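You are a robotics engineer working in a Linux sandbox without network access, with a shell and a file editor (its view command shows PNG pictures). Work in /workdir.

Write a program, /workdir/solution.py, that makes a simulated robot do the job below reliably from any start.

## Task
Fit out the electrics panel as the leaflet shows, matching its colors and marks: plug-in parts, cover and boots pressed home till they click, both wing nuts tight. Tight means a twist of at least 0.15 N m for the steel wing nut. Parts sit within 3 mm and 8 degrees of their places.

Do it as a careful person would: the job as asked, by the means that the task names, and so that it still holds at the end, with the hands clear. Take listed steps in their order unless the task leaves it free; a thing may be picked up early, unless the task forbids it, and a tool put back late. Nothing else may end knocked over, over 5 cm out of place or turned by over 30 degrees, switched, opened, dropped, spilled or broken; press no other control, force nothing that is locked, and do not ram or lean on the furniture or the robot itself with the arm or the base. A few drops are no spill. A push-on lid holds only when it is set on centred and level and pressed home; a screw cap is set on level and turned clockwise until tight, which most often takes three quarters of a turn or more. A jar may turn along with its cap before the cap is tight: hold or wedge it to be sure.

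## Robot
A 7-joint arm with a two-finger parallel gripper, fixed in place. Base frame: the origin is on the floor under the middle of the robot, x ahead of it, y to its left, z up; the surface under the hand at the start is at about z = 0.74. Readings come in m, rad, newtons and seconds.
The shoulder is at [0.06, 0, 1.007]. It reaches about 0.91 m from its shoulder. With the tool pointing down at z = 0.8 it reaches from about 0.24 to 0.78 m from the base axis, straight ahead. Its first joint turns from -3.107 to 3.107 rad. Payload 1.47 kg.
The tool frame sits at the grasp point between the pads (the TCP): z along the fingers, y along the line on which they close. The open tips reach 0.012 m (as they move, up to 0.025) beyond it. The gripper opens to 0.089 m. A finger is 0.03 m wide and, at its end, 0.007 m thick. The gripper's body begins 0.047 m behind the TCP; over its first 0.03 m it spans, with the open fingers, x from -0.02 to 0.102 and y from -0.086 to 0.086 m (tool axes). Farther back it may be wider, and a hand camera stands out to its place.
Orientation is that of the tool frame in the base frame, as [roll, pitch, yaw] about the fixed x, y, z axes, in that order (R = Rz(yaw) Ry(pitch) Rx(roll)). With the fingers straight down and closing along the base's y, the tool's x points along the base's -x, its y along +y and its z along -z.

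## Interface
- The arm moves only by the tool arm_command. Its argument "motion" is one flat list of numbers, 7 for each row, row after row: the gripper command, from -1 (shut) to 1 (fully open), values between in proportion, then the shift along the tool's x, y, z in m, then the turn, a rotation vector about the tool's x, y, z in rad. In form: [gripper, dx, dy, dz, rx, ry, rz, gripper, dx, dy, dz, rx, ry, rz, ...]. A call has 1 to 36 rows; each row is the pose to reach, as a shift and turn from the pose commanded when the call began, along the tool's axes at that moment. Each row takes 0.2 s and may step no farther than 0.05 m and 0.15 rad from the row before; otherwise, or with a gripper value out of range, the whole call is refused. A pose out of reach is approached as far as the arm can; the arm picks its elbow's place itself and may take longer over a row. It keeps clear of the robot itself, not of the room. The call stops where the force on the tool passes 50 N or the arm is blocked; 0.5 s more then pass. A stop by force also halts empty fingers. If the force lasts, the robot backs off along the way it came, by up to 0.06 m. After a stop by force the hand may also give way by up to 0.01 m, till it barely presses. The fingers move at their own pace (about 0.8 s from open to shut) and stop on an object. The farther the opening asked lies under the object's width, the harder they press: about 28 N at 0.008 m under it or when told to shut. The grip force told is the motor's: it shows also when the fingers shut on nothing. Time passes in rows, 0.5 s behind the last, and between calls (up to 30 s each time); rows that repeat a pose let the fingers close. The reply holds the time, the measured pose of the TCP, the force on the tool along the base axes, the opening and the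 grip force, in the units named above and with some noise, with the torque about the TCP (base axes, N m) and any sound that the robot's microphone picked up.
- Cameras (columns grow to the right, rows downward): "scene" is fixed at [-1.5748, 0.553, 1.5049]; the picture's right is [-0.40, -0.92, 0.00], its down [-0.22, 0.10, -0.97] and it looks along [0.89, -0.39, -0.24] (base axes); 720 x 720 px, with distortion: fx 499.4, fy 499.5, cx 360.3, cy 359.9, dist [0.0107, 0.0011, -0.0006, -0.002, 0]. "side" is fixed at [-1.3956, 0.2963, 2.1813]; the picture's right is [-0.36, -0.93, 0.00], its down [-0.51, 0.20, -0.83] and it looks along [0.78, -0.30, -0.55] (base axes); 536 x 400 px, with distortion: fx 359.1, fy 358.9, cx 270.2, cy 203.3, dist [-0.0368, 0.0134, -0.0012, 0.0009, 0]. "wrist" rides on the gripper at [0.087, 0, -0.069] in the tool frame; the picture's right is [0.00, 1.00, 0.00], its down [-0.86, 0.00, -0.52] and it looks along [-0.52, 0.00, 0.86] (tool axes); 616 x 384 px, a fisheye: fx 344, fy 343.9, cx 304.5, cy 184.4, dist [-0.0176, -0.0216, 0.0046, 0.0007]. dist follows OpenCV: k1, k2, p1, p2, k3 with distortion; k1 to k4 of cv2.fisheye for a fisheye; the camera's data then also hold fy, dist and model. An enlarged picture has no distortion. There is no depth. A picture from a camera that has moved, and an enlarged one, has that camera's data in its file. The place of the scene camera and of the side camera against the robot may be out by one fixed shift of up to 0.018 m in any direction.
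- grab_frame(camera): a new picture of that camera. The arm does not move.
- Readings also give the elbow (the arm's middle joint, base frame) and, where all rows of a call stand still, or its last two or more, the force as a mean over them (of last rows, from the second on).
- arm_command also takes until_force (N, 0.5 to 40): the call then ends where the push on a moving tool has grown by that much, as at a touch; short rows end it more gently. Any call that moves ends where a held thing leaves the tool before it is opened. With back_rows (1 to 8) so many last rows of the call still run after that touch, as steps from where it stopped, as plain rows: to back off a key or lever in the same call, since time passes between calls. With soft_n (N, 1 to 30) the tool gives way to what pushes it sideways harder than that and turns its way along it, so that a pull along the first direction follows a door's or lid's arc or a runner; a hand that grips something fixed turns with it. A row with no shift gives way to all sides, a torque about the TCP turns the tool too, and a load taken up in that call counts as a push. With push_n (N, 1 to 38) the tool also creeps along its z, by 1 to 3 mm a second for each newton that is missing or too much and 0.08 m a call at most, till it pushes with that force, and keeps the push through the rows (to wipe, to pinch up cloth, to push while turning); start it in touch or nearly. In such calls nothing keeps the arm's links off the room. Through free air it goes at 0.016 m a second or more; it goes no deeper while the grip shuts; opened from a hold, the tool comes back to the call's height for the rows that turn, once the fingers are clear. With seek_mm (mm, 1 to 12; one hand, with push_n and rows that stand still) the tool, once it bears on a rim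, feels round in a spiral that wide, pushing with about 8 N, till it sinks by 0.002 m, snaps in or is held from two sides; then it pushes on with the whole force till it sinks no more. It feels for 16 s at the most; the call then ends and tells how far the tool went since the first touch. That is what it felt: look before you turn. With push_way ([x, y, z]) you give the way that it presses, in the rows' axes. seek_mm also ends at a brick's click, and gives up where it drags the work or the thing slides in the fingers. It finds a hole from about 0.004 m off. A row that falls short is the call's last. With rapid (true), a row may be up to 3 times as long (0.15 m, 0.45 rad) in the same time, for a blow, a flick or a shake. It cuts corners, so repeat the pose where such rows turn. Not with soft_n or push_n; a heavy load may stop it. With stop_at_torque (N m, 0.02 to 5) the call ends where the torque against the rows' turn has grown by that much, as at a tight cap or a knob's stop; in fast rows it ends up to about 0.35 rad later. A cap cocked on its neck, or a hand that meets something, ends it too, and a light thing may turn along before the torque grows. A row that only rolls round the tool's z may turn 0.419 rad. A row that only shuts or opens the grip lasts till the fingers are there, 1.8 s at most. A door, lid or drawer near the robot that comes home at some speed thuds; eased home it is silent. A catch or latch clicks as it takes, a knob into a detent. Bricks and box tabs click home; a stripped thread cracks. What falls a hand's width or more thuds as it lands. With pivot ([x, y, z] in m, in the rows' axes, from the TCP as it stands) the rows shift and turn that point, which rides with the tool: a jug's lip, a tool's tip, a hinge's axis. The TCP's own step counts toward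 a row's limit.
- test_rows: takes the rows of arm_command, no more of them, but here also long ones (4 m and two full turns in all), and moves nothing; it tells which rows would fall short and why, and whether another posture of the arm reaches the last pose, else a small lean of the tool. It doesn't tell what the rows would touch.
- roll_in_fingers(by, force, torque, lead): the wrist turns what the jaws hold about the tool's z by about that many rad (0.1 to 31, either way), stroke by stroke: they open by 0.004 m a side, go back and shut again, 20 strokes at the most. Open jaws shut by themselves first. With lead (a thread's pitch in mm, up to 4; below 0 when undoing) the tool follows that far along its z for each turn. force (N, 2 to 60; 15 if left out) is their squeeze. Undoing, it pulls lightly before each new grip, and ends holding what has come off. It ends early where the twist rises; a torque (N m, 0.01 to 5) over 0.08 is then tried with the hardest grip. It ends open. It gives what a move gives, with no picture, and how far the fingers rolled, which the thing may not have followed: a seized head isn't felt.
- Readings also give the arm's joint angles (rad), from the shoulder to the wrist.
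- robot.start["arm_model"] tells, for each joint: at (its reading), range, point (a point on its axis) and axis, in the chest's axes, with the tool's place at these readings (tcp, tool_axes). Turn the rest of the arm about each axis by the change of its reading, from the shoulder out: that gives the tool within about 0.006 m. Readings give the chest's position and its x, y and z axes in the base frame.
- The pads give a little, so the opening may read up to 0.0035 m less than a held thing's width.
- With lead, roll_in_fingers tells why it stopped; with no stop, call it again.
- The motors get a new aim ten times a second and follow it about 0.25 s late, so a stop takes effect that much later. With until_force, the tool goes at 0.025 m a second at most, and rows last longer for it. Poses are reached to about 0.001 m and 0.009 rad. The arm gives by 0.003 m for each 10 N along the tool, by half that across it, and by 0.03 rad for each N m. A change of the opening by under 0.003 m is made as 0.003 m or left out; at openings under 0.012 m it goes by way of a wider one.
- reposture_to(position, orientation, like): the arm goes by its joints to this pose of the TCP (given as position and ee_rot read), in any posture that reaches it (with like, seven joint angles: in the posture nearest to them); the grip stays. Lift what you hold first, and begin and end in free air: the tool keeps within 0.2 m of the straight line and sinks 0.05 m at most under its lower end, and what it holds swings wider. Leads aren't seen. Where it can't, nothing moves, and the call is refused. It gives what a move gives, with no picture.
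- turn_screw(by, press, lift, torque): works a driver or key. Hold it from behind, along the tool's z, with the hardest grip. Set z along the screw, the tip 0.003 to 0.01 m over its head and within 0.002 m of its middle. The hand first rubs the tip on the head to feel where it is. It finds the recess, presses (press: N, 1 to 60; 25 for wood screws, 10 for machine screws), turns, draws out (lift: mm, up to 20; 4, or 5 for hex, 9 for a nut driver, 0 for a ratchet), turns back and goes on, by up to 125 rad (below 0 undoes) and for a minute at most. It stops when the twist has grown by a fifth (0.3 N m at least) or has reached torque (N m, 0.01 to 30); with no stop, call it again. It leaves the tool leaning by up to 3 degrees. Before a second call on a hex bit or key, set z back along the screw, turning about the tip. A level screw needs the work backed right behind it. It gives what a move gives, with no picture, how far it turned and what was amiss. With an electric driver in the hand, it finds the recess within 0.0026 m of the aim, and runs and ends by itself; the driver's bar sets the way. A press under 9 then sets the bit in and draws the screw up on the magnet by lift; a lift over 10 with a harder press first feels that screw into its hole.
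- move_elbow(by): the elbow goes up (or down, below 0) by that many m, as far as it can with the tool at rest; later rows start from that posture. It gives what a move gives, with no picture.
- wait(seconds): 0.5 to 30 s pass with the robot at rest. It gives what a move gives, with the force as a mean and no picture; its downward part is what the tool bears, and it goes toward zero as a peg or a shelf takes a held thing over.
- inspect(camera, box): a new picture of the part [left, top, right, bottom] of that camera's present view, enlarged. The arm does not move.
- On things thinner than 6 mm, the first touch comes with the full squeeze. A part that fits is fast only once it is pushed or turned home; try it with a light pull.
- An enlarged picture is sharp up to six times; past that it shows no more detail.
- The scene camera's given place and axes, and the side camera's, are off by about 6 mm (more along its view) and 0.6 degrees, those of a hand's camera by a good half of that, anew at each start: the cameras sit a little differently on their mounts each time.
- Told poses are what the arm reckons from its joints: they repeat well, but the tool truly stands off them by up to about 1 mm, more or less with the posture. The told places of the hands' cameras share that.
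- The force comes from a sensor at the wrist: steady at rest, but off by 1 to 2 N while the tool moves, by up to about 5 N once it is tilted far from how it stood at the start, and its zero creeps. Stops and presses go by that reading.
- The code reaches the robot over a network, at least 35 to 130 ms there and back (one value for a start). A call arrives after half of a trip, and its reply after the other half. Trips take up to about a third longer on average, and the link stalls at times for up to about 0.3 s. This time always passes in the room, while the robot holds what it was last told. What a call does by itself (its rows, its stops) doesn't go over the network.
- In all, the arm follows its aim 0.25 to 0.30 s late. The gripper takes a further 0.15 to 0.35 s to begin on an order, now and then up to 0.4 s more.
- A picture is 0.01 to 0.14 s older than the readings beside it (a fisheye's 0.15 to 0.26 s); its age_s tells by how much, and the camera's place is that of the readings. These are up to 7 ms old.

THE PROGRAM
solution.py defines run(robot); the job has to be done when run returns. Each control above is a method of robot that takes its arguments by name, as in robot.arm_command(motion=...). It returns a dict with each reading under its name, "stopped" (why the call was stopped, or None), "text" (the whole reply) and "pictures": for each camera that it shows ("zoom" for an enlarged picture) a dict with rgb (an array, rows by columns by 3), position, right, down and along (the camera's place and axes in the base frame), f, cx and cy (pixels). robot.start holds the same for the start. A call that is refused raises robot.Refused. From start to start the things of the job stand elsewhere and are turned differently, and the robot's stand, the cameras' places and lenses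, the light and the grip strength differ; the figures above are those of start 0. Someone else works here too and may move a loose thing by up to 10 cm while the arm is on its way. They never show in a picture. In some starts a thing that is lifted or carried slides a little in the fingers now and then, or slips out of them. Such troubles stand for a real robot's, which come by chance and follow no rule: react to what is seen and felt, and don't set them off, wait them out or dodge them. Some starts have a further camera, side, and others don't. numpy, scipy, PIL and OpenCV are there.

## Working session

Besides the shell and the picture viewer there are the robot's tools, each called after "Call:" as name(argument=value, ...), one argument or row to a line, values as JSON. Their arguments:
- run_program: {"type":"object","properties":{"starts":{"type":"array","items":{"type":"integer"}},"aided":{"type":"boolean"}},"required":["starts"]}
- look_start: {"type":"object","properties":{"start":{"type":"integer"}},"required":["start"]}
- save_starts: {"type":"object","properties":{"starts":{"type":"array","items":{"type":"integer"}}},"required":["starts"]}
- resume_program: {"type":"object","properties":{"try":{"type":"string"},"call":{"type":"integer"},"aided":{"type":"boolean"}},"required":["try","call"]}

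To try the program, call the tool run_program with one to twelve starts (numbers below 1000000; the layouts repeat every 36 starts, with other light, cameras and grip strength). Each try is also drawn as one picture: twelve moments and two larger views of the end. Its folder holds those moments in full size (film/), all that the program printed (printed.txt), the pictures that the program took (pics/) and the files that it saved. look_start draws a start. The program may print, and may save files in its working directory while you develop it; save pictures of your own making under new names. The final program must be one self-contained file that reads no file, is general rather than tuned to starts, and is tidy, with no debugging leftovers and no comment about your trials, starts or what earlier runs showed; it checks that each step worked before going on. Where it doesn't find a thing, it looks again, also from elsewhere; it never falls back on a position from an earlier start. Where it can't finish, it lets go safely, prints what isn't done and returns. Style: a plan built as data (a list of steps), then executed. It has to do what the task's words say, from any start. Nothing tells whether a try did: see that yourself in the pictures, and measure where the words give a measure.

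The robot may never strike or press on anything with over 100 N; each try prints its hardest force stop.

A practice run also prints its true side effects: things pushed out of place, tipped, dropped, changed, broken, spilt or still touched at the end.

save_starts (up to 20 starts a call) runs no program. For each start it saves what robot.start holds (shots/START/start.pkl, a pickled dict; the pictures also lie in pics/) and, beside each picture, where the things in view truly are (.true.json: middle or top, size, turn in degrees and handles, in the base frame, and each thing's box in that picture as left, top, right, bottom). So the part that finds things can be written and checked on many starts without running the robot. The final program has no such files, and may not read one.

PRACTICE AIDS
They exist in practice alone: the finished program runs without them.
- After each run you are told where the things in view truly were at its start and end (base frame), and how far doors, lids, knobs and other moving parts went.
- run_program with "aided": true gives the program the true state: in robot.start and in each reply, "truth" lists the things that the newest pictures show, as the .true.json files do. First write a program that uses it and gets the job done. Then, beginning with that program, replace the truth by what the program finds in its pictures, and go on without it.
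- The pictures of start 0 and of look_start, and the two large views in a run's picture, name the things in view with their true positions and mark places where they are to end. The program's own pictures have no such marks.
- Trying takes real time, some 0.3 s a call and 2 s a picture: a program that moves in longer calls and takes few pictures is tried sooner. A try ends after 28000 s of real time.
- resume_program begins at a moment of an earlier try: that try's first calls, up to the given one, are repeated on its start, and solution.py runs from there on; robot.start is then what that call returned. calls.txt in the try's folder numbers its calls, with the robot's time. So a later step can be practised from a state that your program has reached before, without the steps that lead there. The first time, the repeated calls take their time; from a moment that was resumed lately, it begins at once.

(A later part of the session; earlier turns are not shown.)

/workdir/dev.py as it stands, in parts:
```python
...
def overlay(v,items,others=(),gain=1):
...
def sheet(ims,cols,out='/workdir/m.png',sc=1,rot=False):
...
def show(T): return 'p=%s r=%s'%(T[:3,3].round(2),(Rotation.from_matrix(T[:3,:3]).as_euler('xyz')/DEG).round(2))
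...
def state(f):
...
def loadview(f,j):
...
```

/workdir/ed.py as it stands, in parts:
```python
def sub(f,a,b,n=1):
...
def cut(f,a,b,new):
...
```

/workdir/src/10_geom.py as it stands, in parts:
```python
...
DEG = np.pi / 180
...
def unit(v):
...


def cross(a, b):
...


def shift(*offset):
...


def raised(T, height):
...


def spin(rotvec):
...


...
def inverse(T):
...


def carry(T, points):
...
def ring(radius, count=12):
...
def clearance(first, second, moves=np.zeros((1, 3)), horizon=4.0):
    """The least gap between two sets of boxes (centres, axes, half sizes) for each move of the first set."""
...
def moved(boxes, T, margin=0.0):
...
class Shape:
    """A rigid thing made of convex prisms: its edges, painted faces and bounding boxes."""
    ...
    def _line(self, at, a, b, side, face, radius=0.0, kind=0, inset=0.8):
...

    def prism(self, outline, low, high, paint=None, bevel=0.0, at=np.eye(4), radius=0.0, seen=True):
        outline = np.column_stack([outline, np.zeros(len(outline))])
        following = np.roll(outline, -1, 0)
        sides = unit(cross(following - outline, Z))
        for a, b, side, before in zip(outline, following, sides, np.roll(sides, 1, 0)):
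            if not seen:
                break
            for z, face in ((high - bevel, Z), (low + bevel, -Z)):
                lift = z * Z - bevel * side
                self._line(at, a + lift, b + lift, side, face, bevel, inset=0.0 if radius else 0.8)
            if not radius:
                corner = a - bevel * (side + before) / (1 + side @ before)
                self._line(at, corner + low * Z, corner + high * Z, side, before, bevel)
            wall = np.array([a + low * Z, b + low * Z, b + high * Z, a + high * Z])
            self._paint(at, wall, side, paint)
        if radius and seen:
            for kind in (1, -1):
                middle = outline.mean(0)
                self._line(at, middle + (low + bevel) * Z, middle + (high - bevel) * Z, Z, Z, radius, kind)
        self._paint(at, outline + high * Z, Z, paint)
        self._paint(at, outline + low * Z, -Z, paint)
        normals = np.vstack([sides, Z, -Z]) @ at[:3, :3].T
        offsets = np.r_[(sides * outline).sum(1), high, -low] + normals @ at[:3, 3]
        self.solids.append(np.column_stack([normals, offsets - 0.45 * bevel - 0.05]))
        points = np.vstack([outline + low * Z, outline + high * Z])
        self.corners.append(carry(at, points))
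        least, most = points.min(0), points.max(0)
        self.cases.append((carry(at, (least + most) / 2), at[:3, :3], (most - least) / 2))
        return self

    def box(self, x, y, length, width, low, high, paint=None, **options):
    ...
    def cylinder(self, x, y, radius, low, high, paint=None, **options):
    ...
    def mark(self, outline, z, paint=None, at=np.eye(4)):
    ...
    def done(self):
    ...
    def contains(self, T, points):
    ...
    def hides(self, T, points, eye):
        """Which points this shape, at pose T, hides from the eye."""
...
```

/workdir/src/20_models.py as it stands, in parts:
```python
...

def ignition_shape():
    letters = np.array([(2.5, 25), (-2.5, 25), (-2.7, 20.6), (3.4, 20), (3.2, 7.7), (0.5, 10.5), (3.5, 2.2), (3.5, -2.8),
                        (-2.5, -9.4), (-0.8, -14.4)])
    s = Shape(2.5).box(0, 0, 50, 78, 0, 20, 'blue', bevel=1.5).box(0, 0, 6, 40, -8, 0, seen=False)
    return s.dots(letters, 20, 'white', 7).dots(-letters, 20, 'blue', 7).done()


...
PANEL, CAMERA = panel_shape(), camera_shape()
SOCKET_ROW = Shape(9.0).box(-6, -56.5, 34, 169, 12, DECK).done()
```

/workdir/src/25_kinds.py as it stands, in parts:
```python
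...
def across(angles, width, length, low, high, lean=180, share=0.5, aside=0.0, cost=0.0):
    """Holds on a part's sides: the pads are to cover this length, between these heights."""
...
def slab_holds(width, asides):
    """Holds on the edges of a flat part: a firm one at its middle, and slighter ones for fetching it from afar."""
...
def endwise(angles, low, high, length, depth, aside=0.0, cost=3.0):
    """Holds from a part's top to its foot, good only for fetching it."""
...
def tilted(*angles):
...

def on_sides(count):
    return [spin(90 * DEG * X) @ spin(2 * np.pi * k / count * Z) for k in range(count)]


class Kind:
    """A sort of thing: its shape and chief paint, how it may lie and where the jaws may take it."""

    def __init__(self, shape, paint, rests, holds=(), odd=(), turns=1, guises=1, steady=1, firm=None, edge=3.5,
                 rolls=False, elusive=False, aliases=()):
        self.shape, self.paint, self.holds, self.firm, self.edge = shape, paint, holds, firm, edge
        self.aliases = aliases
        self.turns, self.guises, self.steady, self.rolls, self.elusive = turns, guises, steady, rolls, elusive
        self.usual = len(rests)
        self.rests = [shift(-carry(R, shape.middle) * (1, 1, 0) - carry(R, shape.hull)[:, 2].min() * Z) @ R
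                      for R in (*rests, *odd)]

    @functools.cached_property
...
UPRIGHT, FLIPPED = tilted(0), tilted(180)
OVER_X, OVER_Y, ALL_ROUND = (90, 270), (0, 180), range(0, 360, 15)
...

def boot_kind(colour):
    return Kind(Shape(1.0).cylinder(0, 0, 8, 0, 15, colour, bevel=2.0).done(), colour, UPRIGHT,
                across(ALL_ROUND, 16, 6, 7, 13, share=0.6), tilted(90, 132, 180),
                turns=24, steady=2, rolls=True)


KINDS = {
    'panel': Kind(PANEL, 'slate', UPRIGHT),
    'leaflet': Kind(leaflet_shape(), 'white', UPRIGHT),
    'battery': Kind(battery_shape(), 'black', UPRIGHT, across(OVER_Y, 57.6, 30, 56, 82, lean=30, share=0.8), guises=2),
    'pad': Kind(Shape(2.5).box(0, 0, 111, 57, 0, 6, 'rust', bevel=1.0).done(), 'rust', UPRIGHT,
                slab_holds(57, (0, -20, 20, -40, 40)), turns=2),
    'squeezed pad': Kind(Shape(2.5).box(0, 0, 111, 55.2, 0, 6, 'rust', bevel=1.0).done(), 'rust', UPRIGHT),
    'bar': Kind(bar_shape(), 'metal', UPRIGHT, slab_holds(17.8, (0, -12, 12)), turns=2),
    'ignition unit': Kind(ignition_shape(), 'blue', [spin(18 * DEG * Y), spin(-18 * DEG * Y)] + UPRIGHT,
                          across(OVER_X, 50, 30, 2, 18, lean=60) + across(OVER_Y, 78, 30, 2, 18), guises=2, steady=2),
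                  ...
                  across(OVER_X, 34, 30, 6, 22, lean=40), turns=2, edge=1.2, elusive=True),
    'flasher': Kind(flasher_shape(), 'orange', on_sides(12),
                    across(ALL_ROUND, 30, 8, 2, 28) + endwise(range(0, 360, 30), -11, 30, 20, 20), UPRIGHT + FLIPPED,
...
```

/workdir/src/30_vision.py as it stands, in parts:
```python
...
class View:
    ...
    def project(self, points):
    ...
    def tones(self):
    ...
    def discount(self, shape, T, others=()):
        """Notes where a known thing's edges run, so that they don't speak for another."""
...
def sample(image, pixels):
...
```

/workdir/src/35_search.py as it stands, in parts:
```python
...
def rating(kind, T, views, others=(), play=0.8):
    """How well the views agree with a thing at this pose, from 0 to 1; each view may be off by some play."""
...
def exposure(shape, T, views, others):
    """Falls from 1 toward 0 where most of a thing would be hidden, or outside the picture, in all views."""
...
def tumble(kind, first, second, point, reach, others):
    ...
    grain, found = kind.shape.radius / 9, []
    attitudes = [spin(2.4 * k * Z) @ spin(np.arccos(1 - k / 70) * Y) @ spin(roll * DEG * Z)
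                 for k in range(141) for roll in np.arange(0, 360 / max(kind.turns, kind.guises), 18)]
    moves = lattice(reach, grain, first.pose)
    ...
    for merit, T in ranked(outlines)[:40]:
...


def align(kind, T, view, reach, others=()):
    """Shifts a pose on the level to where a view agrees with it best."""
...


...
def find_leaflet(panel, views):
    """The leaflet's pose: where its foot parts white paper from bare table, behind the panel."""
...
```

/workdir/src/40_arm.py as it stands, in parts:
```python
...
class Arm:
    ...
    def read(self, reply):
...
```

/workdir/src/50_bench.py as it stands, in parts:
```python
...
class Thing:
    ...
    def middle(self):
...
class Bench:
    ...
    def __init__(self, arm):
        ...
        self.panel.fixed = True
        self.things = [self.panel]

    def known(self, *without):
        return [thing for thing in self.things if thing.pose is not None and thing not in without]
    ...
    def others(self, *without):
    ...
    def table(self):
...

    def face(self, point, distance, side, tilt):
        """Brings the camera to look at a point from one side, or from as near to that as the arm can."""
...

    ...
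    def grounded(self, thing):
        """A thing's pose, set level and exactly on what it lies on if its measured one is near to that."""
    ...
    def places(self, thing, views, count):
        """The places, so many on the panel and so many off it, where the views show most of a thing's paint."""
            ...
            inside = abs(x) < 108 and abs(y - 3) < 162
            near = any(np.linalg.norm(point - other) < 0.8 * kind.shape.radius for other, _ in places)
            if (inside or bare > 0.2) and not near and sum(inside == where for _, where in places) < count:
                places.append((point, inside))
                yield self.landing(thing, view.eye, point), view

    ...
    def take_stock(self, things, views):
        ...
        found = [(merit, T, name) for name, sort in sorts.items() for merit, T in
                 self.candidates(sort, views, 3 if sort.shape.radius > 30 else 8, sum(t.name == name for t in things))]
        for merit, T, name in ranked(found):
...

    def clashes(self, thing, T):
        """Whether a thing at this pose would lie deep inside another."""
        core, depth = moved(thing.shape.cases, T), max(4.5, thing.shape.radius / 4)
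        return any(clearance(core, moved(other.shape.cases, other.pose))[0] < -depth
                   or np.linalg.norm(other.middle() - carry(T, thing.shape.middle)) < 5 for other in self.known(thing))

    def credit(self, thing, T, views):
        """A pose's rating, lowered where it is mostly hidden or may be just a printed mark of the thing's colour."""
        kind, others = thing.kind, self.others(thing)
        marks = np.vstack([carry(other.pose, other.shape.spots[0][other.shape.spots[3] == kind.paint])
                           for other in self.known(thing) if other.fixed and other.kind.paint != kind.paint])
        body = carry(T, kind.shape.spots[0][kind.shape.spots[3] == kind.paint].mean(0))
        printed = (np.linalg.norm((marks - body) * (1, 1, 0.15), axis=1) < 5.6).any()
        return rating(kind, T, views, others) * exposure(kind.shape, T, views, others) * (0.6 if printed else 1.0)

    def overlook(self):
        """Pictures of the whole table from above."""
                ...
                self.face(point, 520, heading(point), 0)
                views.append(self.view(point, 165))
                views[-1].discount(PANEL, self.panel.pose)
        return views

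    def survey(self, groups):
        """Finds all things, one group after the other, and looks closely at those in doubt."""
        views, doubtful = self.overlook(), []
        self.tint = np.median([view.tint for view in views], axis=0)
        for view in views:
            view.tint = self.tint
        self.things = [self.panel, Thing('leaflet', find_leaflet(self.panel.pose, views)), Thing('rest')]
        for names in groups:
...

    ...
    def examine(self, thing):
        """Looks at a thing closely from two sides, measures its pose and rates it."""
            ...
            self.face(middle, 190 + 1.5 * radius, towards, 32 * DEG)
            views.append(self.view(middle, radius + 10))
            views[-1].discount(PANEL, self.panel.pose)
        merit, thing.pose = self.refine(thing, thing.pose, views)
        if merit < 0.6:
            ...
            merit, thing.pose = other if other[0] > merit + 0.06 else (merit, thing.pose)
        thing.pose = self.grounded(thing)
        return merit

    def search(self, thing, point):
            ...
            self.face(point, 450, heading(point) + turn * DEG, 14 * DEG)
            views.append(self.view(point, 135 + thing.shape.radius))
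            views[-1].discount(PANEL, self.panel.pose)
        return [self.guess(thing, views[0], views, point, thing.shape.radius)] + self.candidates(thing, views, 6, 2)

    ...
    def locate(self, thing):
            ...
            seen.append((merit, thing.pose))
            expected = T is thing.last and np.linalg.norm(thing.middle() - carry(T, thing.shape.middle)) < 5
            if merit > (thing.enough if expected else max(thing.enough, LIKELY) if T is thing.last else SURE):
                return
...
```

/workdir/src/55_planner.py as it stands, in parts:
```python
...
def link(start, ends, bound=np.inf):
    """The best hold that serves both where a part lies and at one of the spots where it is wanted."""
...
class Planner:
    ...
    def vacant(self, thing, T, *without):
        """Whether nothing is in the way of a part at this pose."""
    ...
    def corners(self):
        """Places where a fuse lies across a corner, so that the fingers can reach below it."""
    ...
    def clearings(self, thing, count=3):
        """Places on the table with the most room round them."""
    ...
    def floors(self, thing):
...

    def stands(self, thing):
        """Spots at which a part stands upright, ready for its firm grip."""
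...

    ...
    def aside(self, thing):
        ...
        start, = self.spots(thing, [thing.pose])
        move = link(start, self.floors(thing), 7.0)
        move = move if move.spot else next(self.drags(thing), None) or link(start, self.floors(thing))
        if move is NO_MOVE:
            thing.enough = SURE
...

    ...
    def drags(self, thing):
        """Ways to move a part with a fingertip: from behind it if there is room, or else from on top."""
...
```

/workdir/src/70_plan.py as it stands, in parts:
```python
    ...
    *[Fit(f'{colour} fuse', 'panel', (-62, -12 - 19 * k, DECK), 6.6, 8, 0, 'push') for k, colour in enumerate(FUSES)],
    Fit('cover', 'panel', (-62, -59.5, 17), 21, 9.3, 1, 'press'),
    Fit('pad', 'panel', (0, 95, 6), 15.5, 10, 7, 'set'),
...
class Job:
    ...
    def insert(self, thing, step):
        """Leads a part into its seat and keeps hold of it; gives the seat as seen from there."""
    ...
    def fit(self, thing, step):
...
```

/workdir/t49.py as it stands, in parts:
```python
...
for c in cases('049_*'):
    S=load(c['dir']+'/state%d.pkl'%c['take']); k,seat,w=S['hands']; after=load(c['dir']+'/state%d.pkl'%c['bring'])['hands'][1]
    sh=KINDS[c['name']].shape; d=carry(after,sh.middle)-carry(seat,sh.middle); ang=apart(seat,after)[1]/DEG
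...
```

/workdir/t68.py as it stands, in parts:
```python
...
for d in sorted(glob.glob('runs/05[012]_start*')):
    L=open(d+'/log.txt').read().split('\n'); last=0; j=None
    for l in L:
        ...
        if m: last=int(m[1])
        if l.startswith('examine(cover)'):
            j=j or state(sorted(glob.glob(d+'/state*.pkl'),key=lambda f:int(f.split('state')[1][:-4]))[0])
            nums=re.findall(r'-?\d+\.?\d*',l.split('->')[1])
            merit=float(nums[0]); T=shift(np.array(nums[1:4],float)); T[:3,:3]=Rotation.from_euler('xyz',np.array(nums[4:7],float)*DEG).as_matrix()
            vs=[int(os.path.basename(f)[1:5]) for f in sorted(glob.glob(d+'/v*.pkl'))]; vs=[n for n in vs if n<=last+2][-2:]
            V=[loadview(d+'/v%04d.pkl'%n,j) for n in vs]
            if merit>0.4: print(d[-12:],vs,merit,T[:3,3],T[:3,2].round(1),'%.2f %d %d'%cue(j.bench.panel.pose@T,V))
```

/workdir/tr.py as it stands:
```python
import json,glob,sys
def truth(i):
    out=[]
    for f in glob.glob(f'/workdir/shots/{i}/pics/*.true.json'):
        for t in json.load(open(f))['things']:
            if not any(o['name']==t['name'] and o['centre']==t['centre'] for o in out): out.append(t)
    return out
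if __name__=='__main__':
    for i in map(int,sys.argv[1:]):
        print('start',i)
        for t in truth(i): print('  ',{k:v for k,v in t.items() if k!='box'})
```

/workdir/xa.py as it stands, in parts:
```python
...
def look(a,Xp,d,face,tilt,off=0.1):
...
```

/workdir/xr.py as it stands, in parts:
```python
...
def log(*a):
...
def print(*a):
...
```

```bash
cd /workdir; cat ed.py; cat > e.py <<'E'
exec(open('/workdir/ed.py').read())
# kinds
sub('25',"rolls=False, elusive=False, aliases=()):","rolls=False, elusive=False, reversible=False, aliases=()):")
sub('25',"        self.aliases = aliases\n","        self.reversible, self.aliases = reversible, aliases\n")
sub('25',"slab_holds(57, (0, -20, 20, -40, 40)), turns=2),","slab_holds(57, (0, -20, 20, -40, 40)), turns=2, reversible=True),")
sub('25',"slab_holds(17.8, (0, -12, 12)), turns=2),","slab_holds(17.8, (0, -12, 12)), turns=2, reversible=True),")
cut('25',"    'ignition unit': Kind(","    'flasher': Kind(","""    'ignition unit': Kind(ignition_shape(), 'blue', rolled(18, -18, 0),
                          across(OVER_X, 50, 30, 2, 18, lean=60) + across(OVER_Y, 78, 30, 2, 18), rolled(90, -90, 180),
                          guises=2, steady=5),
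    'cover': Kind(Shape(2.5).box(0, 0, 34, 123, 0, 23.4, 'clear', bevel=0.5).done(), 'clear', UPRIGHT,
                  across(OVER_X, 34, 30, 6, 22, lean=40) + endwise(OVER_Y, 0, 23.4, 30, 34), rolled(90),
                  turns=2, edge=1.2, elusive=True, reversible=True),
""")
sub('25',"def on_sides(count):","def rolled(*angles):\n    return [spin(angle * DEG * Y) for angle in angles]\n\n\ndef on_sides(count):")
sub('20',"SOCKET_ROW = ","COVER_MOUTH = Shape(9.0).box(0, 0, 31, 120, 0, 0.3, seen=False).done()\nSOCKET_ROW = ")
# search
sub('35',"for k in range(141) for roll in np.arange(0, 360 / max(kind.turns, kind.guises), 18)]",
 "for k in range(71 if kind.reversible else 141)\n                 for roll in np.arange(0, 360 / max(kind.turns, kind.guises), 18)]")
sub('35',"def align(kind",'''def mouth_first(T, views):
    """Of the cover's two poses that look alike, the one that is palest where the sight passes through its mouth."""
    points = carry(T, list(itertools.product(np.linspace(-15, 15, 9), np.linspace(-59, 59, 25), np.linspace(1.5, 22, 7))))
    other = T @ shift(23.4 * Z) @ FLIPPED[0]
    walls = [1.0 * COVER_MOUTH.hides(other, 2 * points - v.eye, v.eye) - COVER_MOUTH.hides(T, 2 * points - v.eye, v.eye)
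             for v in views]
    blueness = [sample(v.tones(), v.project(points)) @ (-1, 1, 0) for v in views]
    return T if np.corrcoef(np.ravel(walls), np.ravel(blueness))[0, 1] > -0.1 * T[2, 2] else other


def align(kind''')
# bench
sub('50',"    def face(self, point",'''    def look(self, point, margin, *without):
        """A view in which the edges of the big things that are known count for little."""
        view = self.view(point, margin)
        for shape, T in self.others(*without):
            if shape.radius > 30:
                view.discount(shape, T)
        return view

    def face(self, point''')
sub('50',"""                views.append(self.view(point, 165))
                views[-1].discount(PANEL, self.panel.pose)
""","                views.append(self.look(point, 165))\n")
sub('50',"""            views.append(self.view(middle, radius + 10))
            views[-1].discount(PANEL, self.panel.pose)
""","            views.append(self.look(middle, radius + 10, thing))\n")
sub('50',"""            views.append(self.view(point, 135 + thing.shape.radius))
            views[-1].discount(PANEL, self.panel.pose)
""","            views.append(self.look(point, 135 + thing.shape.radius))\n")
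sub('50',"        views, doubtful = self.overlook(), []\n","        self.things = [self.panel]\n        views, doubtful = self.overlook(), []\n")
sub('50',"self.things = [self.panel, Thing('leaflet', find_leaflet(self.panel.pose, views)), Thing('rest')]","self.things += [Thing('leaflet', find_leaflet(self.panel.pose, views)), Thing('rest')]")
sub('50',"""            near = any(np.linalg.norm(point - other) < 0.8 * kind.shape.radius for other, _ in places)
            if (inside or bare > 0.2) and not near and sum(inside == where for _, where in places) < count:
                places.append((point, inside))
""","""            tried = sum(np.linalg.norm(point - other) < 0.8 * kind.shape.radius for other, _ in places)
            fresh = tried < (2 if kind.shape.radius > 30 else 1)
            if (inside or bare > 0.2) and fresh and sum(inside == where for _, where in places) < count:
                places.append((point, inside))
""")
sub('50',"3 if sort.shape.radius > 30 else 8","5 if sort.shape.radius > 30 else 8")
cut('50',"    def clashes(self","    def credit(self",'''    def clashes(self, thing, T):
        """Whether a thing at this pose would lie deep inside another."""
        core, depth = moved(thing.shape.cases, T), max(4.5, thing.shape.radius / 4)
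        return any(clearance(core, moved(other.shape.cases, other.pose))[0] < -depth
                   or np.linalg.norm(other.middle() - carry(T, thing.shape.middle)) < 5 for other in self.known(thing))

    def buried(self, thing, T):
        """The share of a thing's body that would be inside the table or inside other things."""
        body = thing.shape.corners[0]
        points = carry(T, np.vstack([share * body + (1 - share) * body.mean(0) for share in (0.55, 0.7)]))
        inside = [shape.contains(pose, points) for shape, pose in self.others(thing) if len(shape.edges)]
        return np.any([points[:, 2] < self.table() - 2, *inside], axis=0).mean()

''')
sub('50',"""lowered where it is mostly hidden or may be just a printed mark of the thing's colour.""","""lowered where it is mostly hidden or buried, or may be just a printed mark of its colour.""")
sub('50',"        return rating(kind, T, views, others) * exposure(kind.shape, T, views, others) * (0.6 if printed else 1.0)",
"        odds = exposure(kind.shape, T, views, others) * (1 - self.buried(thing, T) ** 2) * (0.6 if printed else 1.0)\n        return odds * rating(kind, T, views, others)")
sub('50',"        thing.pose = self.grounded(thing)\n","        if thing.name == 'cover' and thing.handled:\n            thing.pose = mouth_first(thing.pose, views)\n        thing.pose = self.grounded(thing)\n")
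sub('50',"""            expected = T is thing.last and np.linalg.norm(thing.middle() - carry(T, thing.shape.middle)) < 5
""","""            stray = np.linalg.norm(thing.middle() - carry(T, thing.shape.middle))
            expected = T is thing.last and stray < max(5, thing.shape.radius / 5)
""")
# planner
sub('55',"    def stands(self, thing):",'''    def brinks(self, thing):
        """Spots at which a toppled cover is let go so far tilted that it falls toward upright."""
        angle, spots = 35 if thing.pose[2, 2] > -0.5 else 110, []
        for height, tilt in itertools.product((3, 12, 24, 36), rolled(angle, -angle)):
            poses = [raised(place, height) @ resting(thing.shape, tilt) for place in self.clearings(thing, 2)]
            for spot in self.spots(thing, [T for T in poses if self.vacant(thing, T)]):
                spot.effort[:] = height / 12
                spots.append(spot)
        return spots

    def stands(self, thing):''')
sub('55',"""        move = link(start, self.floors(thing), 7.0)
        move = move if move.spot else next(self.drags(thing), None) or link(start, self.floors(thing))
""","""        halts = self.brinks(thing) if thing.name == 'cover' and thing.pose[2, 2] < 0.5 else self.floors(thing)
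        move = link(start, halts, 7.0)
        move = move if move.spot else next(self.drags(thing), None) or link(start, halts)
""")
sub('25',"""        self.rests = [shift(-carry(R, shape.middle) * (1, 1, 0) - carry(R, shape.hull)[:, 2].min() * Z) @ R
                      for R in (*rests, *odd)]
""","        self.rests = [resting(shape, R) for R in (*rests, *odd)]\n")
sub('25',"class Kind:",'''def resting(shape, R):
    """The pose in which a shape, turned so, stands on the ground with its middle over the origin."""
    return shift(-carry(R, shape.middle) * (1, 1, 0) - carry(R, shape.hull)[:, 2].min() * Z) @ R


class Kind:''')
sub('70',"21, 9.3, 1, 'press')","21, 8.6, 1, 'press')")
E
python3 e.py; cat t53.py | head -40
```

```text
def sub(f,a,b,n=1):
    f=glob.glob('/workdir/src/%s*.py'%f)[0] if f.isdigit() else f
    s=open(f).read(); assert a in s,(f,a); open(f,'w').write(s.replace(a,b) if n==0 else s.replace(a,b,n))
def cut(f,a,b,new):
    f=glob.glob('/workdir/src/%s*.py'%f)[0] if f.isdigit() else f
    s=open(f).read(); i=s.index(a); k=s.index(b,i) if b else len(s); open(f,'w').write(s[:i]+new+s[k:])
import glob
# replay whole examine (refine + guess) on nut cases
exec(open('t50.py').read().split("if __name__=='__main__':\n    E=")[0])
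E=[c for c in exams(sys.argv[1]) if c['tilt'] is not None and sys.argv[2] in c['name']]
for c in E:
    j,t,V=exsetup(c); b=j.bench; true=t.middle()+c['err']; t.handled=True; middle=t.middle()
    m,t.pose=b.refine(t,t.pose,V)
    if m<0.6:
        o=b.refine(t,b.guess(t,V[0],V,middle,0.7*t.shape.radius)[1],V)
        if o[0]>m+0.06: m,t.pose=o
    t.pose=b.grounded(t); tilt=np.arccos(np.clip(t.pose[2,2],-1,1))/DEG; e=true-t.middle()
    print(c['dir'][-3:],c['views'][0],'%.2f>%.2f'%(c['merit'],m),'tilt %.0f true %d'%(tilt,c['tilt']),e.round(1) if np.linalg.norm(e)<20 else 'MIRAGE',flush=True)
```

```bash
cd /workdir; cat > t69.py <<'E'
# replay examine() calls of a run with the current code:  t69.py RUN NAME [from-marker]
exec(open('dev.py').read())
import re,os
def exams(d,name):
    L=open(d+'/log.txt').read().split('\n'); last=0; st=None
    vs=[int(os.path.basename(f)[1:5]) for f in sorted(glob.glob(d+'/v*.pkl'))]
    sts=sorted(int(os.path.basename(f)[5:-4]) for f in glob.glob(d+'/state*.pkl'))
    for l in L:
        m=re.match(r'   #(\d+) ',l)
        if m: last=int(m[1])
        if l.startswith('examine(') and name in l.split(')')[0]:
            nums=re.findall(r'-?\d+\.?\d*',l.split('->')[1])
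            T=shift(np.array(nums[1:4],float)); T[:3,:3]=Rotation.from_euler('xyz',np.array(nums[4:7],float)*DEG).as_matrix()
            yield dict(name=l[8:l.index(')')],merit=float(nums[0]),T=T,views=[n for n in vs if n<=last+2][-2:],state=([s for s in sts if s<=last] or sts[:1])[-1],line=l)
def replay(d,c,handled=True):
    j=state(d+'/state%d.pkl'%c['state']); b=j.bench; P=b.panel.pose
    cand=[t for t in b.things if t.name==c['name']]; T=P@c['T']
    t=min(cand,key=lambda t:0 if t.pose is None else np.linalg.norm(t.pose[:3,3]-T[:3,3])); t.pose=T; t.handled=handled
    V=[loadview(d+'/v%04d.pkl'%n,j) for n in c['views']]; it=iter(V)
    b.face=lambda *a:None; b.view=lambda *a:next(it)
    m=b.examine(t); return j,t,V,m
if __name__=='__main__':
    d='runs/'+sys.argv[1]
    for c in exams(d,sys.argv[2]):
        j,t,V,m=replay(d,c,len(sys.argv)>3)
        print(c['views'],'%.2f > %.2f'%(c['merit'],m),show(inverse(j.bench.panel.pose)@t.pose),'buried %.2f'%j.bench.buried(t,t.pose),j.bench.clashes(t,t.pose),flush=True)
E
python3 t69.py 052_start154 'white fuse' h & python3 t69.py 052_start162 cover h > a.txt; wait; cat a.txt
```

```text
[1084, 1087] 0.74 > 0.74 p=[-206.74 -241.05    4.8 ] r=[90.43  0.13 99.41] buried 0.00 False
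[1107, 1110] 0.05 > 0.05 p=[-207.29 -241.63    4.81] r=[90.43  0.12 99.85] buried 0.00 False
[1155, 1158] 0.29 > 0.37 p=[ 20.83 309.26   9.8 ] r=[ 25.38 -24.37 165.87] buried 0.69 True
[1164, 1167] 0.50 > 0.25 p=[-147.33 -369.61   10.22] r=[ 27.16  23.78 105.65] buried 0.38 True
[1177, 1180] 0.39 > 0.18 p=[-146.61 -371.25   10.54] r=[ 31.78  39.22 115.08] buried 0.25 True
[1190, 1193] 0.05 > 0.14 p=[-147.08 -362.11   14.57] r=[-179.57    0.12  100.27] buried 0.50 False
[1232, 1235] 0.51 > 0.30 p=[ 22.06 306.6    9.44] r=[ 28.06 -19.84 168.47] buried 0.69 True
[1244, 1247] 0.36 > 0.36 p=[ 19.75 285.7    1.41] r=[90.39  0.21 88.04] buried 0.00 False
[1264, 1267] 0.38 > 0.38 p=[ 19.83 284.89   1.42] r=[90.4   0.21 88.61] buried 0.00 False
[1283, 1286] 0.38 > 0.38 p=[ 20.28 286.86   1.41] r=[90.39  0.22 86.42] buried 0.00 False
[890, 893] 0.72 > 0.72 p=[ 174.96 -361.43   -0.36] r=[ -0.01  -0.05 107.96] buried 0.00 False
[922, 925] 0.26 > 0.26 p=[-56.4  -62.2   26.05] r=[0.05 0.   0.36] buried 0.06 False
[934, 937] 0.16 > 0.23 p=[-210.85 -156.32   40.9 ] r=[  69.23   25.1  -100.32] buried 0.00 False
[940, 943] 0.30 > 0.15 p=[-140.7  -321.14   14.7 ] r=[0.05 0.   0.23] buried 0.00 False
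[976, 979] 0.31 > 0.31 p=[-56.44 -61.79  26.05] r=[0.05 0.   0.02] buried 0.06 False
[982, 985] 0.16 > 0.17 p=[-242.42 -228.44   19.07] r=[-179.95    0.     -0.01] buried 0.00 False
[988, 991] 0.19 > 0.20 p=[-240.22   20.89    0.04] r=[0.05 0.   0.08] buried 0.00 False
```

```bash
cd /workdir; cat > e.py <<'E'
exec(open('/workdir/ed.py').read())
cut('50',"    def buried(self","    def credit(self",'''    def buried(self, thing, T):
        """Whether too much of a thing's body would be inside the table or inside other things."""
        body = thing.shape.corners[0]
        points = carry(T, body - (body - body.mean(0)) * np.minimum(4 / np.ptp(body, axis=0), 0.45))
        inside = [shape.contains(pose, points) for shape, pose in self.others(thing) if len(shape.edges)]
        share = np.any([points[:, 2] < self.table() - 2, *inside], axis=0).mean()
        return share > 0.7 or share > 0.2 and self.clashes(thing, T)

''')
sub('50',"(1 - self.buried(thing, T) ** 2)","(0.4 if self.buried(thing, T) else 1.0)")
E
python3 e.py; python3 t69.py 052_start154 'white fuse' h & python3 t69.py 052_start152 cover > a.txt;  python3 t69.py 052_start153 cover h >> a.txt; wait; cat a.txt
```

```text
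[1084, 1087] 0.74 > 0.74 p=[-206.74 -241.05    4.8 ] r=[90.43  0.13 99.41] buried 0.00 False
[1107, 1110] 0.05 > 0.05 p=[-207.29 -241.63    4.81] r=[90.43  0.12 99.85] buried 0.00 False
[1155, 1158] 0.29 > 0.27 p=[ 31.44 306.24   9.36] r=[ -0.4   -0.21 -91.69] buried 0.00 False
[1164, 1167] 0.50 > 0.23 p=[-146.56 -374.03   10.42] r=[ 45.57  57.85 132.91] buried 0.00 True
[1177, 1180] 0.39 > 0.16 p=[-143.06 -363.57   20.91] r=[ 43.2  -48.82  60.98] buried 0.00 False
[1190, 1193] 0.05 > 0.15 p=[-147.08 -362.11   14.57] r=[-179.57    0.12  100.27] buried 0.00 False
[1232, 1235] 0.51 > 0.28 p=[ 31.17 306.11   8.95] r=[ 0.39  0.21 88.23] buried 0.00 False
[1244, 1247] 0.36 > 0.36 p=[ 19.75 285.7    1.41] r=[90.39  0.21 88.04] buried 0.00 False
[1264, 1267] 0.38 > 0.38 p=[ 19.83 284.89   1.42] r=[90.4   0.21 88.61] buried 0.00 False
[1283, 1286] 0.38 > 0.38 p=[ 20.28 286.86   1.41] r=[90.39  0.22 86.42] buried 0.00 False
[87, 90] 0.35 > 0.10 p=[-149.53 -316.74   -9.28] r=[0.09 0.09 0.01] buried 1.00 False
[993, 996] 0.36 > 0.11 p=[-149.84 -316.85   -9.57] r=[0.09 0.09 0.22] buried 1.00 False
[999, 1002] 0.37 > 0.11 p=[-149.99 -316.69   -9.57] r=[0.09 0.09 0.23] buried 1.00 False
[1011, 1014] 0.31 > 0.16 p=[-129.9  -310.87   16.72] r=[-45.38  89.88 134.81] buried 0.00 False
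[1017, 1020] 0.36 > 0.16 p=[-130.31 -269.54   16.79] r=[-45.37  89.88 134.81] buried 0.00 False
[1023, 1026] 0.20 > 0.19 p=[-127.66 -294.98   23.41] r=[-45.38  89.88 134.81] buried 0.00 False
[1060, 1063] 0.35 > 0.12 p=[-130.4 -259.5   16.8] r=[-45.43  89.88 134.81] buried 0.00 False
[1066, 1069] 0.35 > 0.20 p=[-129.95 -285.7    16.76] r=[-45.4   89.88 134.81] buried 0.00 False
[1109, 1112] 0.37 > 0.11 p=[-150.48 -256.14   -9.69] r=[0.09 0.09 0.2 ] buried 1.00 False
[1115, 1118] 0.36 > 0.10 p=[-150.09 -255.88   -9.36] r=[0.09 0.09 0.22] buried 1.00 False
[759, 762] 0.77 > 0.77 p=[ 149.21 -122.93   -0.15] r=[ 0.08 -0.03  9.84] buried 0.00 False
[775, 778] 0.54 > 0.54 p=[ 141.43 -125.7    12.73] r=[-99.1   89.91  79.87] buried 0.00 False
[781, 784] 0.64 > 0.64 p=[ 142.15 -125.56   16.85] r=[-99.12  89.91  79.87] buried 0.00 False
[796, 799] 0.59 > 0.59 p=[ 146.   -127.36   16.85] r=[-98.78  89.91  79.87] buried 0.00 False
[811, 814] 0.63 > 0.74 p=[ 143.26 -124.46   16.85] r=[79.47 89.91 79.87] buried 0.00 False
[825, 828] 0.76 > 0.76 p=[ 160.82 -143.22   16.83] r=[-100.8    89.91   79.87] buried 0.00 False
[839, 842] 0.69 > 0.69 p=[ 148.08 -144.67   16.82] r=[-104.33   89.91   79.87] buried 0.00 False
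[853, 856] 0.73 > 0.73 p=[ 148.75 -125.31   16.85] r=[-103.51   89.91   79.87] buried 0.00 False
[867, 870] 0.61 > 0.75 p=[ 168.1  -124.05   16.86] r=[-101.3    89.91   79.87] buried 0.00 False
[873, 876] 0.77 > 0.77 p=[ 167.97 -124.16   16.86] r=[-101.32   89.91   79.87] buried 0.00 False
[887, 890] 0.61 > 0.72 p=[ 156.94 -122.53   16.86] r=[-96.36  89.91  79.87] buried 0.00 False
```

```bash
cd /workdir; cat > t70.py <<'E'
exec(open('t69.py').read().split("if __name__")[0])
ims=[]
for d in ('runs/052_start158','runs/052_start160'):
    for c in exams(d,'boot'):
        if c['merit']<0.4: continue
        j=state(d+'/state%d.pkl'%c['state']); v=loadview(d+'/v%04d.pkl'%c['views'][0],j)
        ims.append(overlay(v,[(KINDS[c['name']].shape,j.bench.panel.pose@c['T'])],gain=1.8)); print(c['line'])
sheet(ims[:4],4,rot=True,sc=0.8)
E
python3 t70.py; python3 - <<'E'
import sys; sys.path.insert(0,'/workdir')
from tr import truth
for i in range(36):
    for t in truth(i):
        if 'boot' in t['name'] and (t['tilt']>5 or i==0): print(i,t)
E
```

```text
examine(red boot) -> 0.79 p[149.2  88.    0.2] r[  0.1   0.  -54.4] TRUE[-0.  -1.  -0.9] tilt0 cpu0.5
examine(black boot) -> 0.60 p[-184.5  302.2    0.3] r[  0.1   0.  -45.7] TRUE[ 0.6 -0.4 -0.9] tilt0 cpu0.4
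examine(red boot) -> 0.73 p[-83.4 197.3  -0. ] r[  0.1  -0.  -47.5] TRUE[ 0.7  0.3 -1. ] tilt0 cpu0.5
examine(black boot) -> 0.63 p[-145.9  114.2   -0.1] r[  0.1  -0.  -48. ] TRUE[ 0.3  0.3 -1. ] tilt0 cpu0.4
0 {'name': 'red terminal boot', 'centre': [0.326, 0.284, 0.747], 'size': [0.016, 0.016, 0.015], 'yaw': 114.0, 'tilt': 0, 'foot_top_z': [0.74, 0.755], 'box': [166, 193, 179, 206]}
0 {'name': 'black terminal boot', 'centre': [0.375, 0.193, 0.747], 'size': [0.016, 0.016, 0.015], 'yaw': 61.0, 'tilt': 0, 'foot_top_z': [0.74, 0.755], 'box': [124, 217, 136, 230]}
```

View /workdir/m.png

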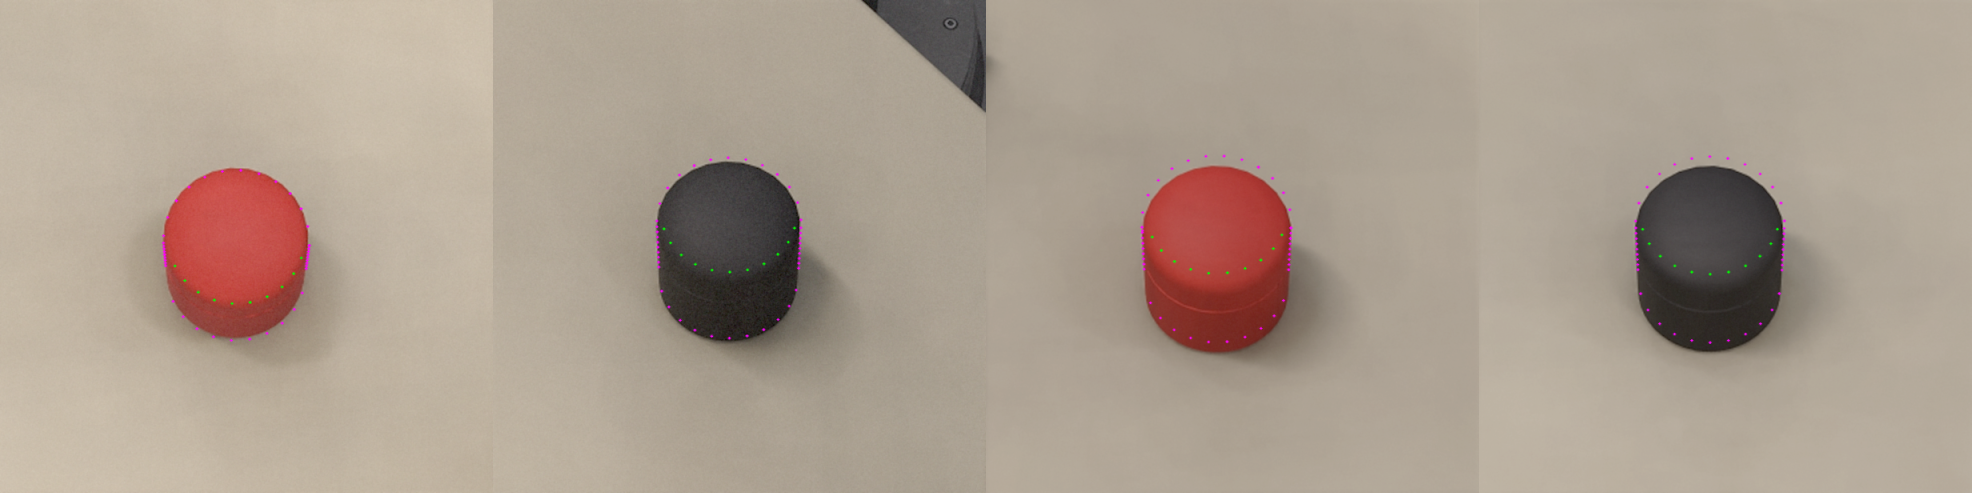

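```bash
cd /workdir; cat > e.py <<'E'
exec(open('/workdir/ed.py').read())
sub('20',"def ignition_shape():",'''def boot_shape(colour):
    s = Shape(1.0).cylinder(0, 0, 8, 0, 7.7, colour, bevel=0.3).cylinder(0, 0, 8, 2, 15, colour, bevel=2.5)
    return s.mark(ring(4.0), 0, at=spin(np.pi * X)).done()


def ignition_shape():''')
cut('25',"def boot_kind","KINDS = {",'''def boot_kind(colour):
    return Kind(boot_shape(colour), colour, UPRIGHT, across(ALL_ROUND, 16, 6, 7, 13, share=0.6), tilted(90, 132, 180),
                turns=24, steady=2, rolls=True, aliases=[shift(15 * Z) @ FLIPPED[0]])


''')
E
python3 e.py; cat > t70.py <<'E'
exec(open('t69.py').read().split("if __name__")[0])
ims=[]
for d in sorted(glob.glob('runs/05[12]_*')):
    for c in exams(d,'boot'):
        if c['merit']<0.4 or 'TRUE' not in c['line']: continue
        err=np.array(re.findall(r'-?\d+\.?\d*',c['line'].split('TRUE')[1])[:3],float)
        j,t,V,m=replay(d,c,False); b=j.bench; true=carry(b.panel.pose@c['T'],(0,0,7.5))+err
        F=fit(t.shape,t.pose@t.kind.aliases[0],V,(3,3,3,0.1,0.1,8),(3,2,1.4,1,.6,.4))
        print(d[-3:],c['name'][:3],'%.2f > %.2f flipped %.2f'%(c['merit'],m-0.05,b.credit(t,F,V)),err,(true-t.middle()).round(1),t.pose[2,2].round(2),flush=True)
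        ims.append(overlay(V[0],[(t.shape,t.pose)],gain=1.8))
sheet(ims[:8],4,rot=True,sc=0.7)
E
python3 t70.py
```

```text
145 red 0.72 > 0.51 flipped 0.40 [ 0.3 -0.4 -0.3] [ 0.3 -0.4 -0.3] 1.0
145 bla 0.63 > 0.38 flipped 0.29 [ 0.7 -0.1 -0.3] [ 0.7 -0.1 -0.3] 1.0
146 red 0.71 > 0.44 flipped 0.41 [-0.6 -0.3 -1.4] [-0.6 -0.3 -1.4] 1.0
146 bla 0.62 > 0.38 flipped 0.30 [ 0.1  0.3 -1.4] [ 0.   0.3 -1.4] 1.0
148 bla 0.66 > 0.48 flipped 0.36 [-0.7 -0.5 -1.7] [-0.8 -0.5 -1.7] 1.0
148 bla 0.62 > 0.45 flipped 0.29 [-1.2 -0.4 -1.7] [-1.2 -0.4 -1.7] 1.0
148 red 0.82 > 0.58 flipped 0.48 [-1.1 -0.4 -1.7] [-1.2 -0.5 -1.7] 1.0
148 bla 0.63 > 0.42 flipped 0.31 [-1.1 -0.2 -1.7] [-1.1 -0.2 -1.7] 1.0
150 red 0.71 > 0.46 flipped 0.39 [-1.  -0.3 -1.2] [-1.  -0.2 -1.2] 1.0
150 bla 0.60 > 0.40 flipped 0.27 [-0.6  0.3 -1.2] [-0.6  0.3 -1.2] 1.0
151 red 0.80 > 0.57 flipped 0.47 [ 0.8  0.2 -1.4] [ 0.8  0.2 -1.4] 1.0
151 bla 0.63 > 0.44 flipped 0.30 [-0.   0.2 -1.4] [ 0.   0.3 -1.4] 1.0
155 red 0.81 > 0.56 flipped 0.49 [-0.2 -0.  -0.6] [-0.2  0.1 -0.6] 1.0
155 bla 0.65 > 0.40 flipped 0.31 [ 0.3 -0.7  2.6] [ 0.3 -0.8 -0.6] 1.0
165 red 0.75 > 0.50 flipped 0.43 [ 0.3  0.4 -0.6] [ 0.3  0.4 -0.6] 1.0
165 red 0.71 > 0.46 flipped 0.38 [ 0.1  0.7 -0.6] [ 0.   0.7 -0.6] 1.0
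154 bla 0.67 > 0.48 flipped 0.35 [ 1.1 -1.2 -0.3] [ 1.1 -1.2 -0.3] 1.0
154 bla 0.68 > 0.46 flipped 0.34 [ 0.3 -1.8 -0.3] [ 0.3 -1.8 -0.3] 1.0
158 red 0.79 > 0.53 flipped 0.46 [-0.  -1.  -0.9] [-0.  -1.  -0.9] 1.0
158 bla 0.60 > 0.37 flipped 0.28 [ 0.6 -0.4 -0.9] [ 0.6 -0.4 -0.9] 1.0
159 red 0.79 > 0.55 flipped 0.46 [ 0.7  0.3 -0.9] [ 0.7  0.3 -0.9] 1.0
159 bla 0.63 > 0.43 flipped 0.31 [ 0.5  0.8 -0.9] [ 0.5  0.8 -0.9] 1.0
160 red 0.73 > 0.49 flipped 0.41 [ 0.7  0.3 -1. ] [ 0.7  0.3 -1. ] 1.0
160 bla 0.63 > 0.42 flipped 0.28 [ 0.3  0.3 -1. ] [ 0.2  0.3 -1. ] 1.0
162 red 0.73 > 0.48 flipped 0.40 [ 0.3 -0.6 -0.5] [ 0.3 -0.6 -0.5] 1.0
162 bla 0.59 > 0.40 flipped 0.26 [ 0.  -0.1 -0.5] [-0.1 -0.1 -0.5] 1.0
163 red 0.66 > 0.44 flipped 0.36 [ 0.8  0.9 -1.1] [ 0.8  0.9 -1.1] 1.0
163 bla 0.60 > 0.40 flipped 0.27 [ 0.8  0.8 -1.1] [ 0.9  0.8 -1.1] 1.0
163 bla 0.56 > 0.38 flipped 0.26 [ 0.8  0.6 -1.1] [ 0.8  0.6 -1.1] 1.0
164 red 0.73 > 0.48 flipped 0.40 [-0.6 -0.  -0.7] [-0.6 -0.  -0.7] 1.0
164 red 0.77 > 0.51 flipped 0.44 [-1.2  0.8 -0.7] [-1.2  0.8 -0.7] 1.0
164 red 0.78 > 0.52 flipped 0.45 [-1.1  0.9 -0.7] [-1.1  0.9 -0.7] 1.0
164 bla 0.66 > 0.46 flipped 0.33 [-0.2  0.3 -0.7] [-0.2  0.3 -0.7] 1.0
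```

```bash
cd /workdir; cat > e.py <<'E'
exec(open('/workdir/ed.py').read())
sub('10',"""        sides = unit(cross(following - outline, Z))
""","""        sides, foot = unit(cross(following - outline, Z)), bevel if foot is None else foot
""")
sub('10',"bevel=0.0, at=np.eye(4), radius=0.0, seen=True):","bevel=0.0, foot=None, at=np.eye(4), radius=0.0, seen=True):")
sub('10',"""            for z, face in ((high - bevel, Z), (low + bevel, -Z)):
                lift = z * Z - bevel * side
                self._line(at, a + lift, b + lift, side, face, bevel, inset=0.0 if radius else 0.8)
""","""            for z, face, rounding in ((high - bevel, Z, bevel), (low + foot, -Z, foot)):
                lift = z * Z - rounding * side
                self._line(at, a + lift, b + lift, side, face, rounding, inset=0.0 if radius else 0.8)
""")
sub('10',"middle + (low + bevel) * Z, middle + (high","middle + (low + foot) * Z, middle + (high")
sub('20',".cylinder(0, 0, 8, 0, 7.7, colour, bevel=0.3).cylinder(0, 0, 8, 2, 15, colour, bevel=2.5)",".cylinder(0, 0, 8, 0, 15, colour, bevel=2.5, foot=0.4)")
E
python3 e.py; python3 t70.py | cut -c1-40 | paste - - -
```

```text
145 red 0.72 > 0.67 flipped 0.51 [ 0.3 -	145 bla 0.63 > 0.58 flipped 0.38 [ 0.7 -	146 red 0.71 > 0.65 flipped 0.51 [-0.6 -
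146 bla 0.62 > 0.57 flipped 0.38 [ 0.1  	148 bla 0.66 > 0.61 flipped 0.43 [-0.7 -	148 bla 0.62 > 0.56 flipped 0.38 [-1.2 -
148 red 0.82 > 0.76 flipped 0.59 [-1.1 -	148 bla 0.63 > 0.57 flipped 0.39 [-1.1 -	150 red 0.71 > 0.66 flipped 0.49 [-1.  -
150 bla 0.60 > 0.56 flipped 0.35 [-0.6  	151 red 0.80 > 0.74 flipped 0.58 [ 0.8  	151 bla 0.63 > 0.57 flipped 0.39 [-0.   
155 red 0.81 > 0.75 flipped 0.59 [-0.2 -	155 bla 0.65 > 0.59 flipped 0.39 [ 0.3 -	165 red 0.75 > 0.69 flipped 0.53 [ 0.3  
165 red 0.71 > 0.65 flipped 0.48 [ 0.1  	154 bla 0.67 > 0.62 flipped 0.43 [ 1.1 -	154 bla 0.68 > 0.63 flipped 0.43 [ 0.3 -
158 red 0.79 > 0.73 flipped 0.56 [-0.  -	158 bla 0.60 > 0.55 flipped 0.35 [ 0.6 -	159 red 0.79 > 0.72 flipped 0.59 [ 0.7  
159 bla 0.63 > 0.58 flipped 0.39 [ 0.5  	160 red 0.73 > 0.68 flipped 0.51 [ 0.7  	160 bla 0.63 > 0.57 flipped 0.38 [ 0.3  
162 red 0.73 > 0.66 flipped 0.51 [ 0.3 -	162 bla 0.59 > 0.54 flipped 0.35 [ 0.  -	163 red 0.66 > 0.60 flipped 0.46 [ 0.8  
163 bla 0.60 > 0.54 flipped 0.36 [ 0.8  	163 bla 0.56 > 0.52 flipped 0.34 [ 0.8  	164 red 0.73 > 0.67 flipped 0.50 [-0.6 -
164 red 0.77 > 0.70 flipped 0.54 [-1.2  	164 red 0.78 > 0.72 flipped 0.56 [-1.1  	164 bla 0.66 > 0.61 flipped 0.41 [-0.2  
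```

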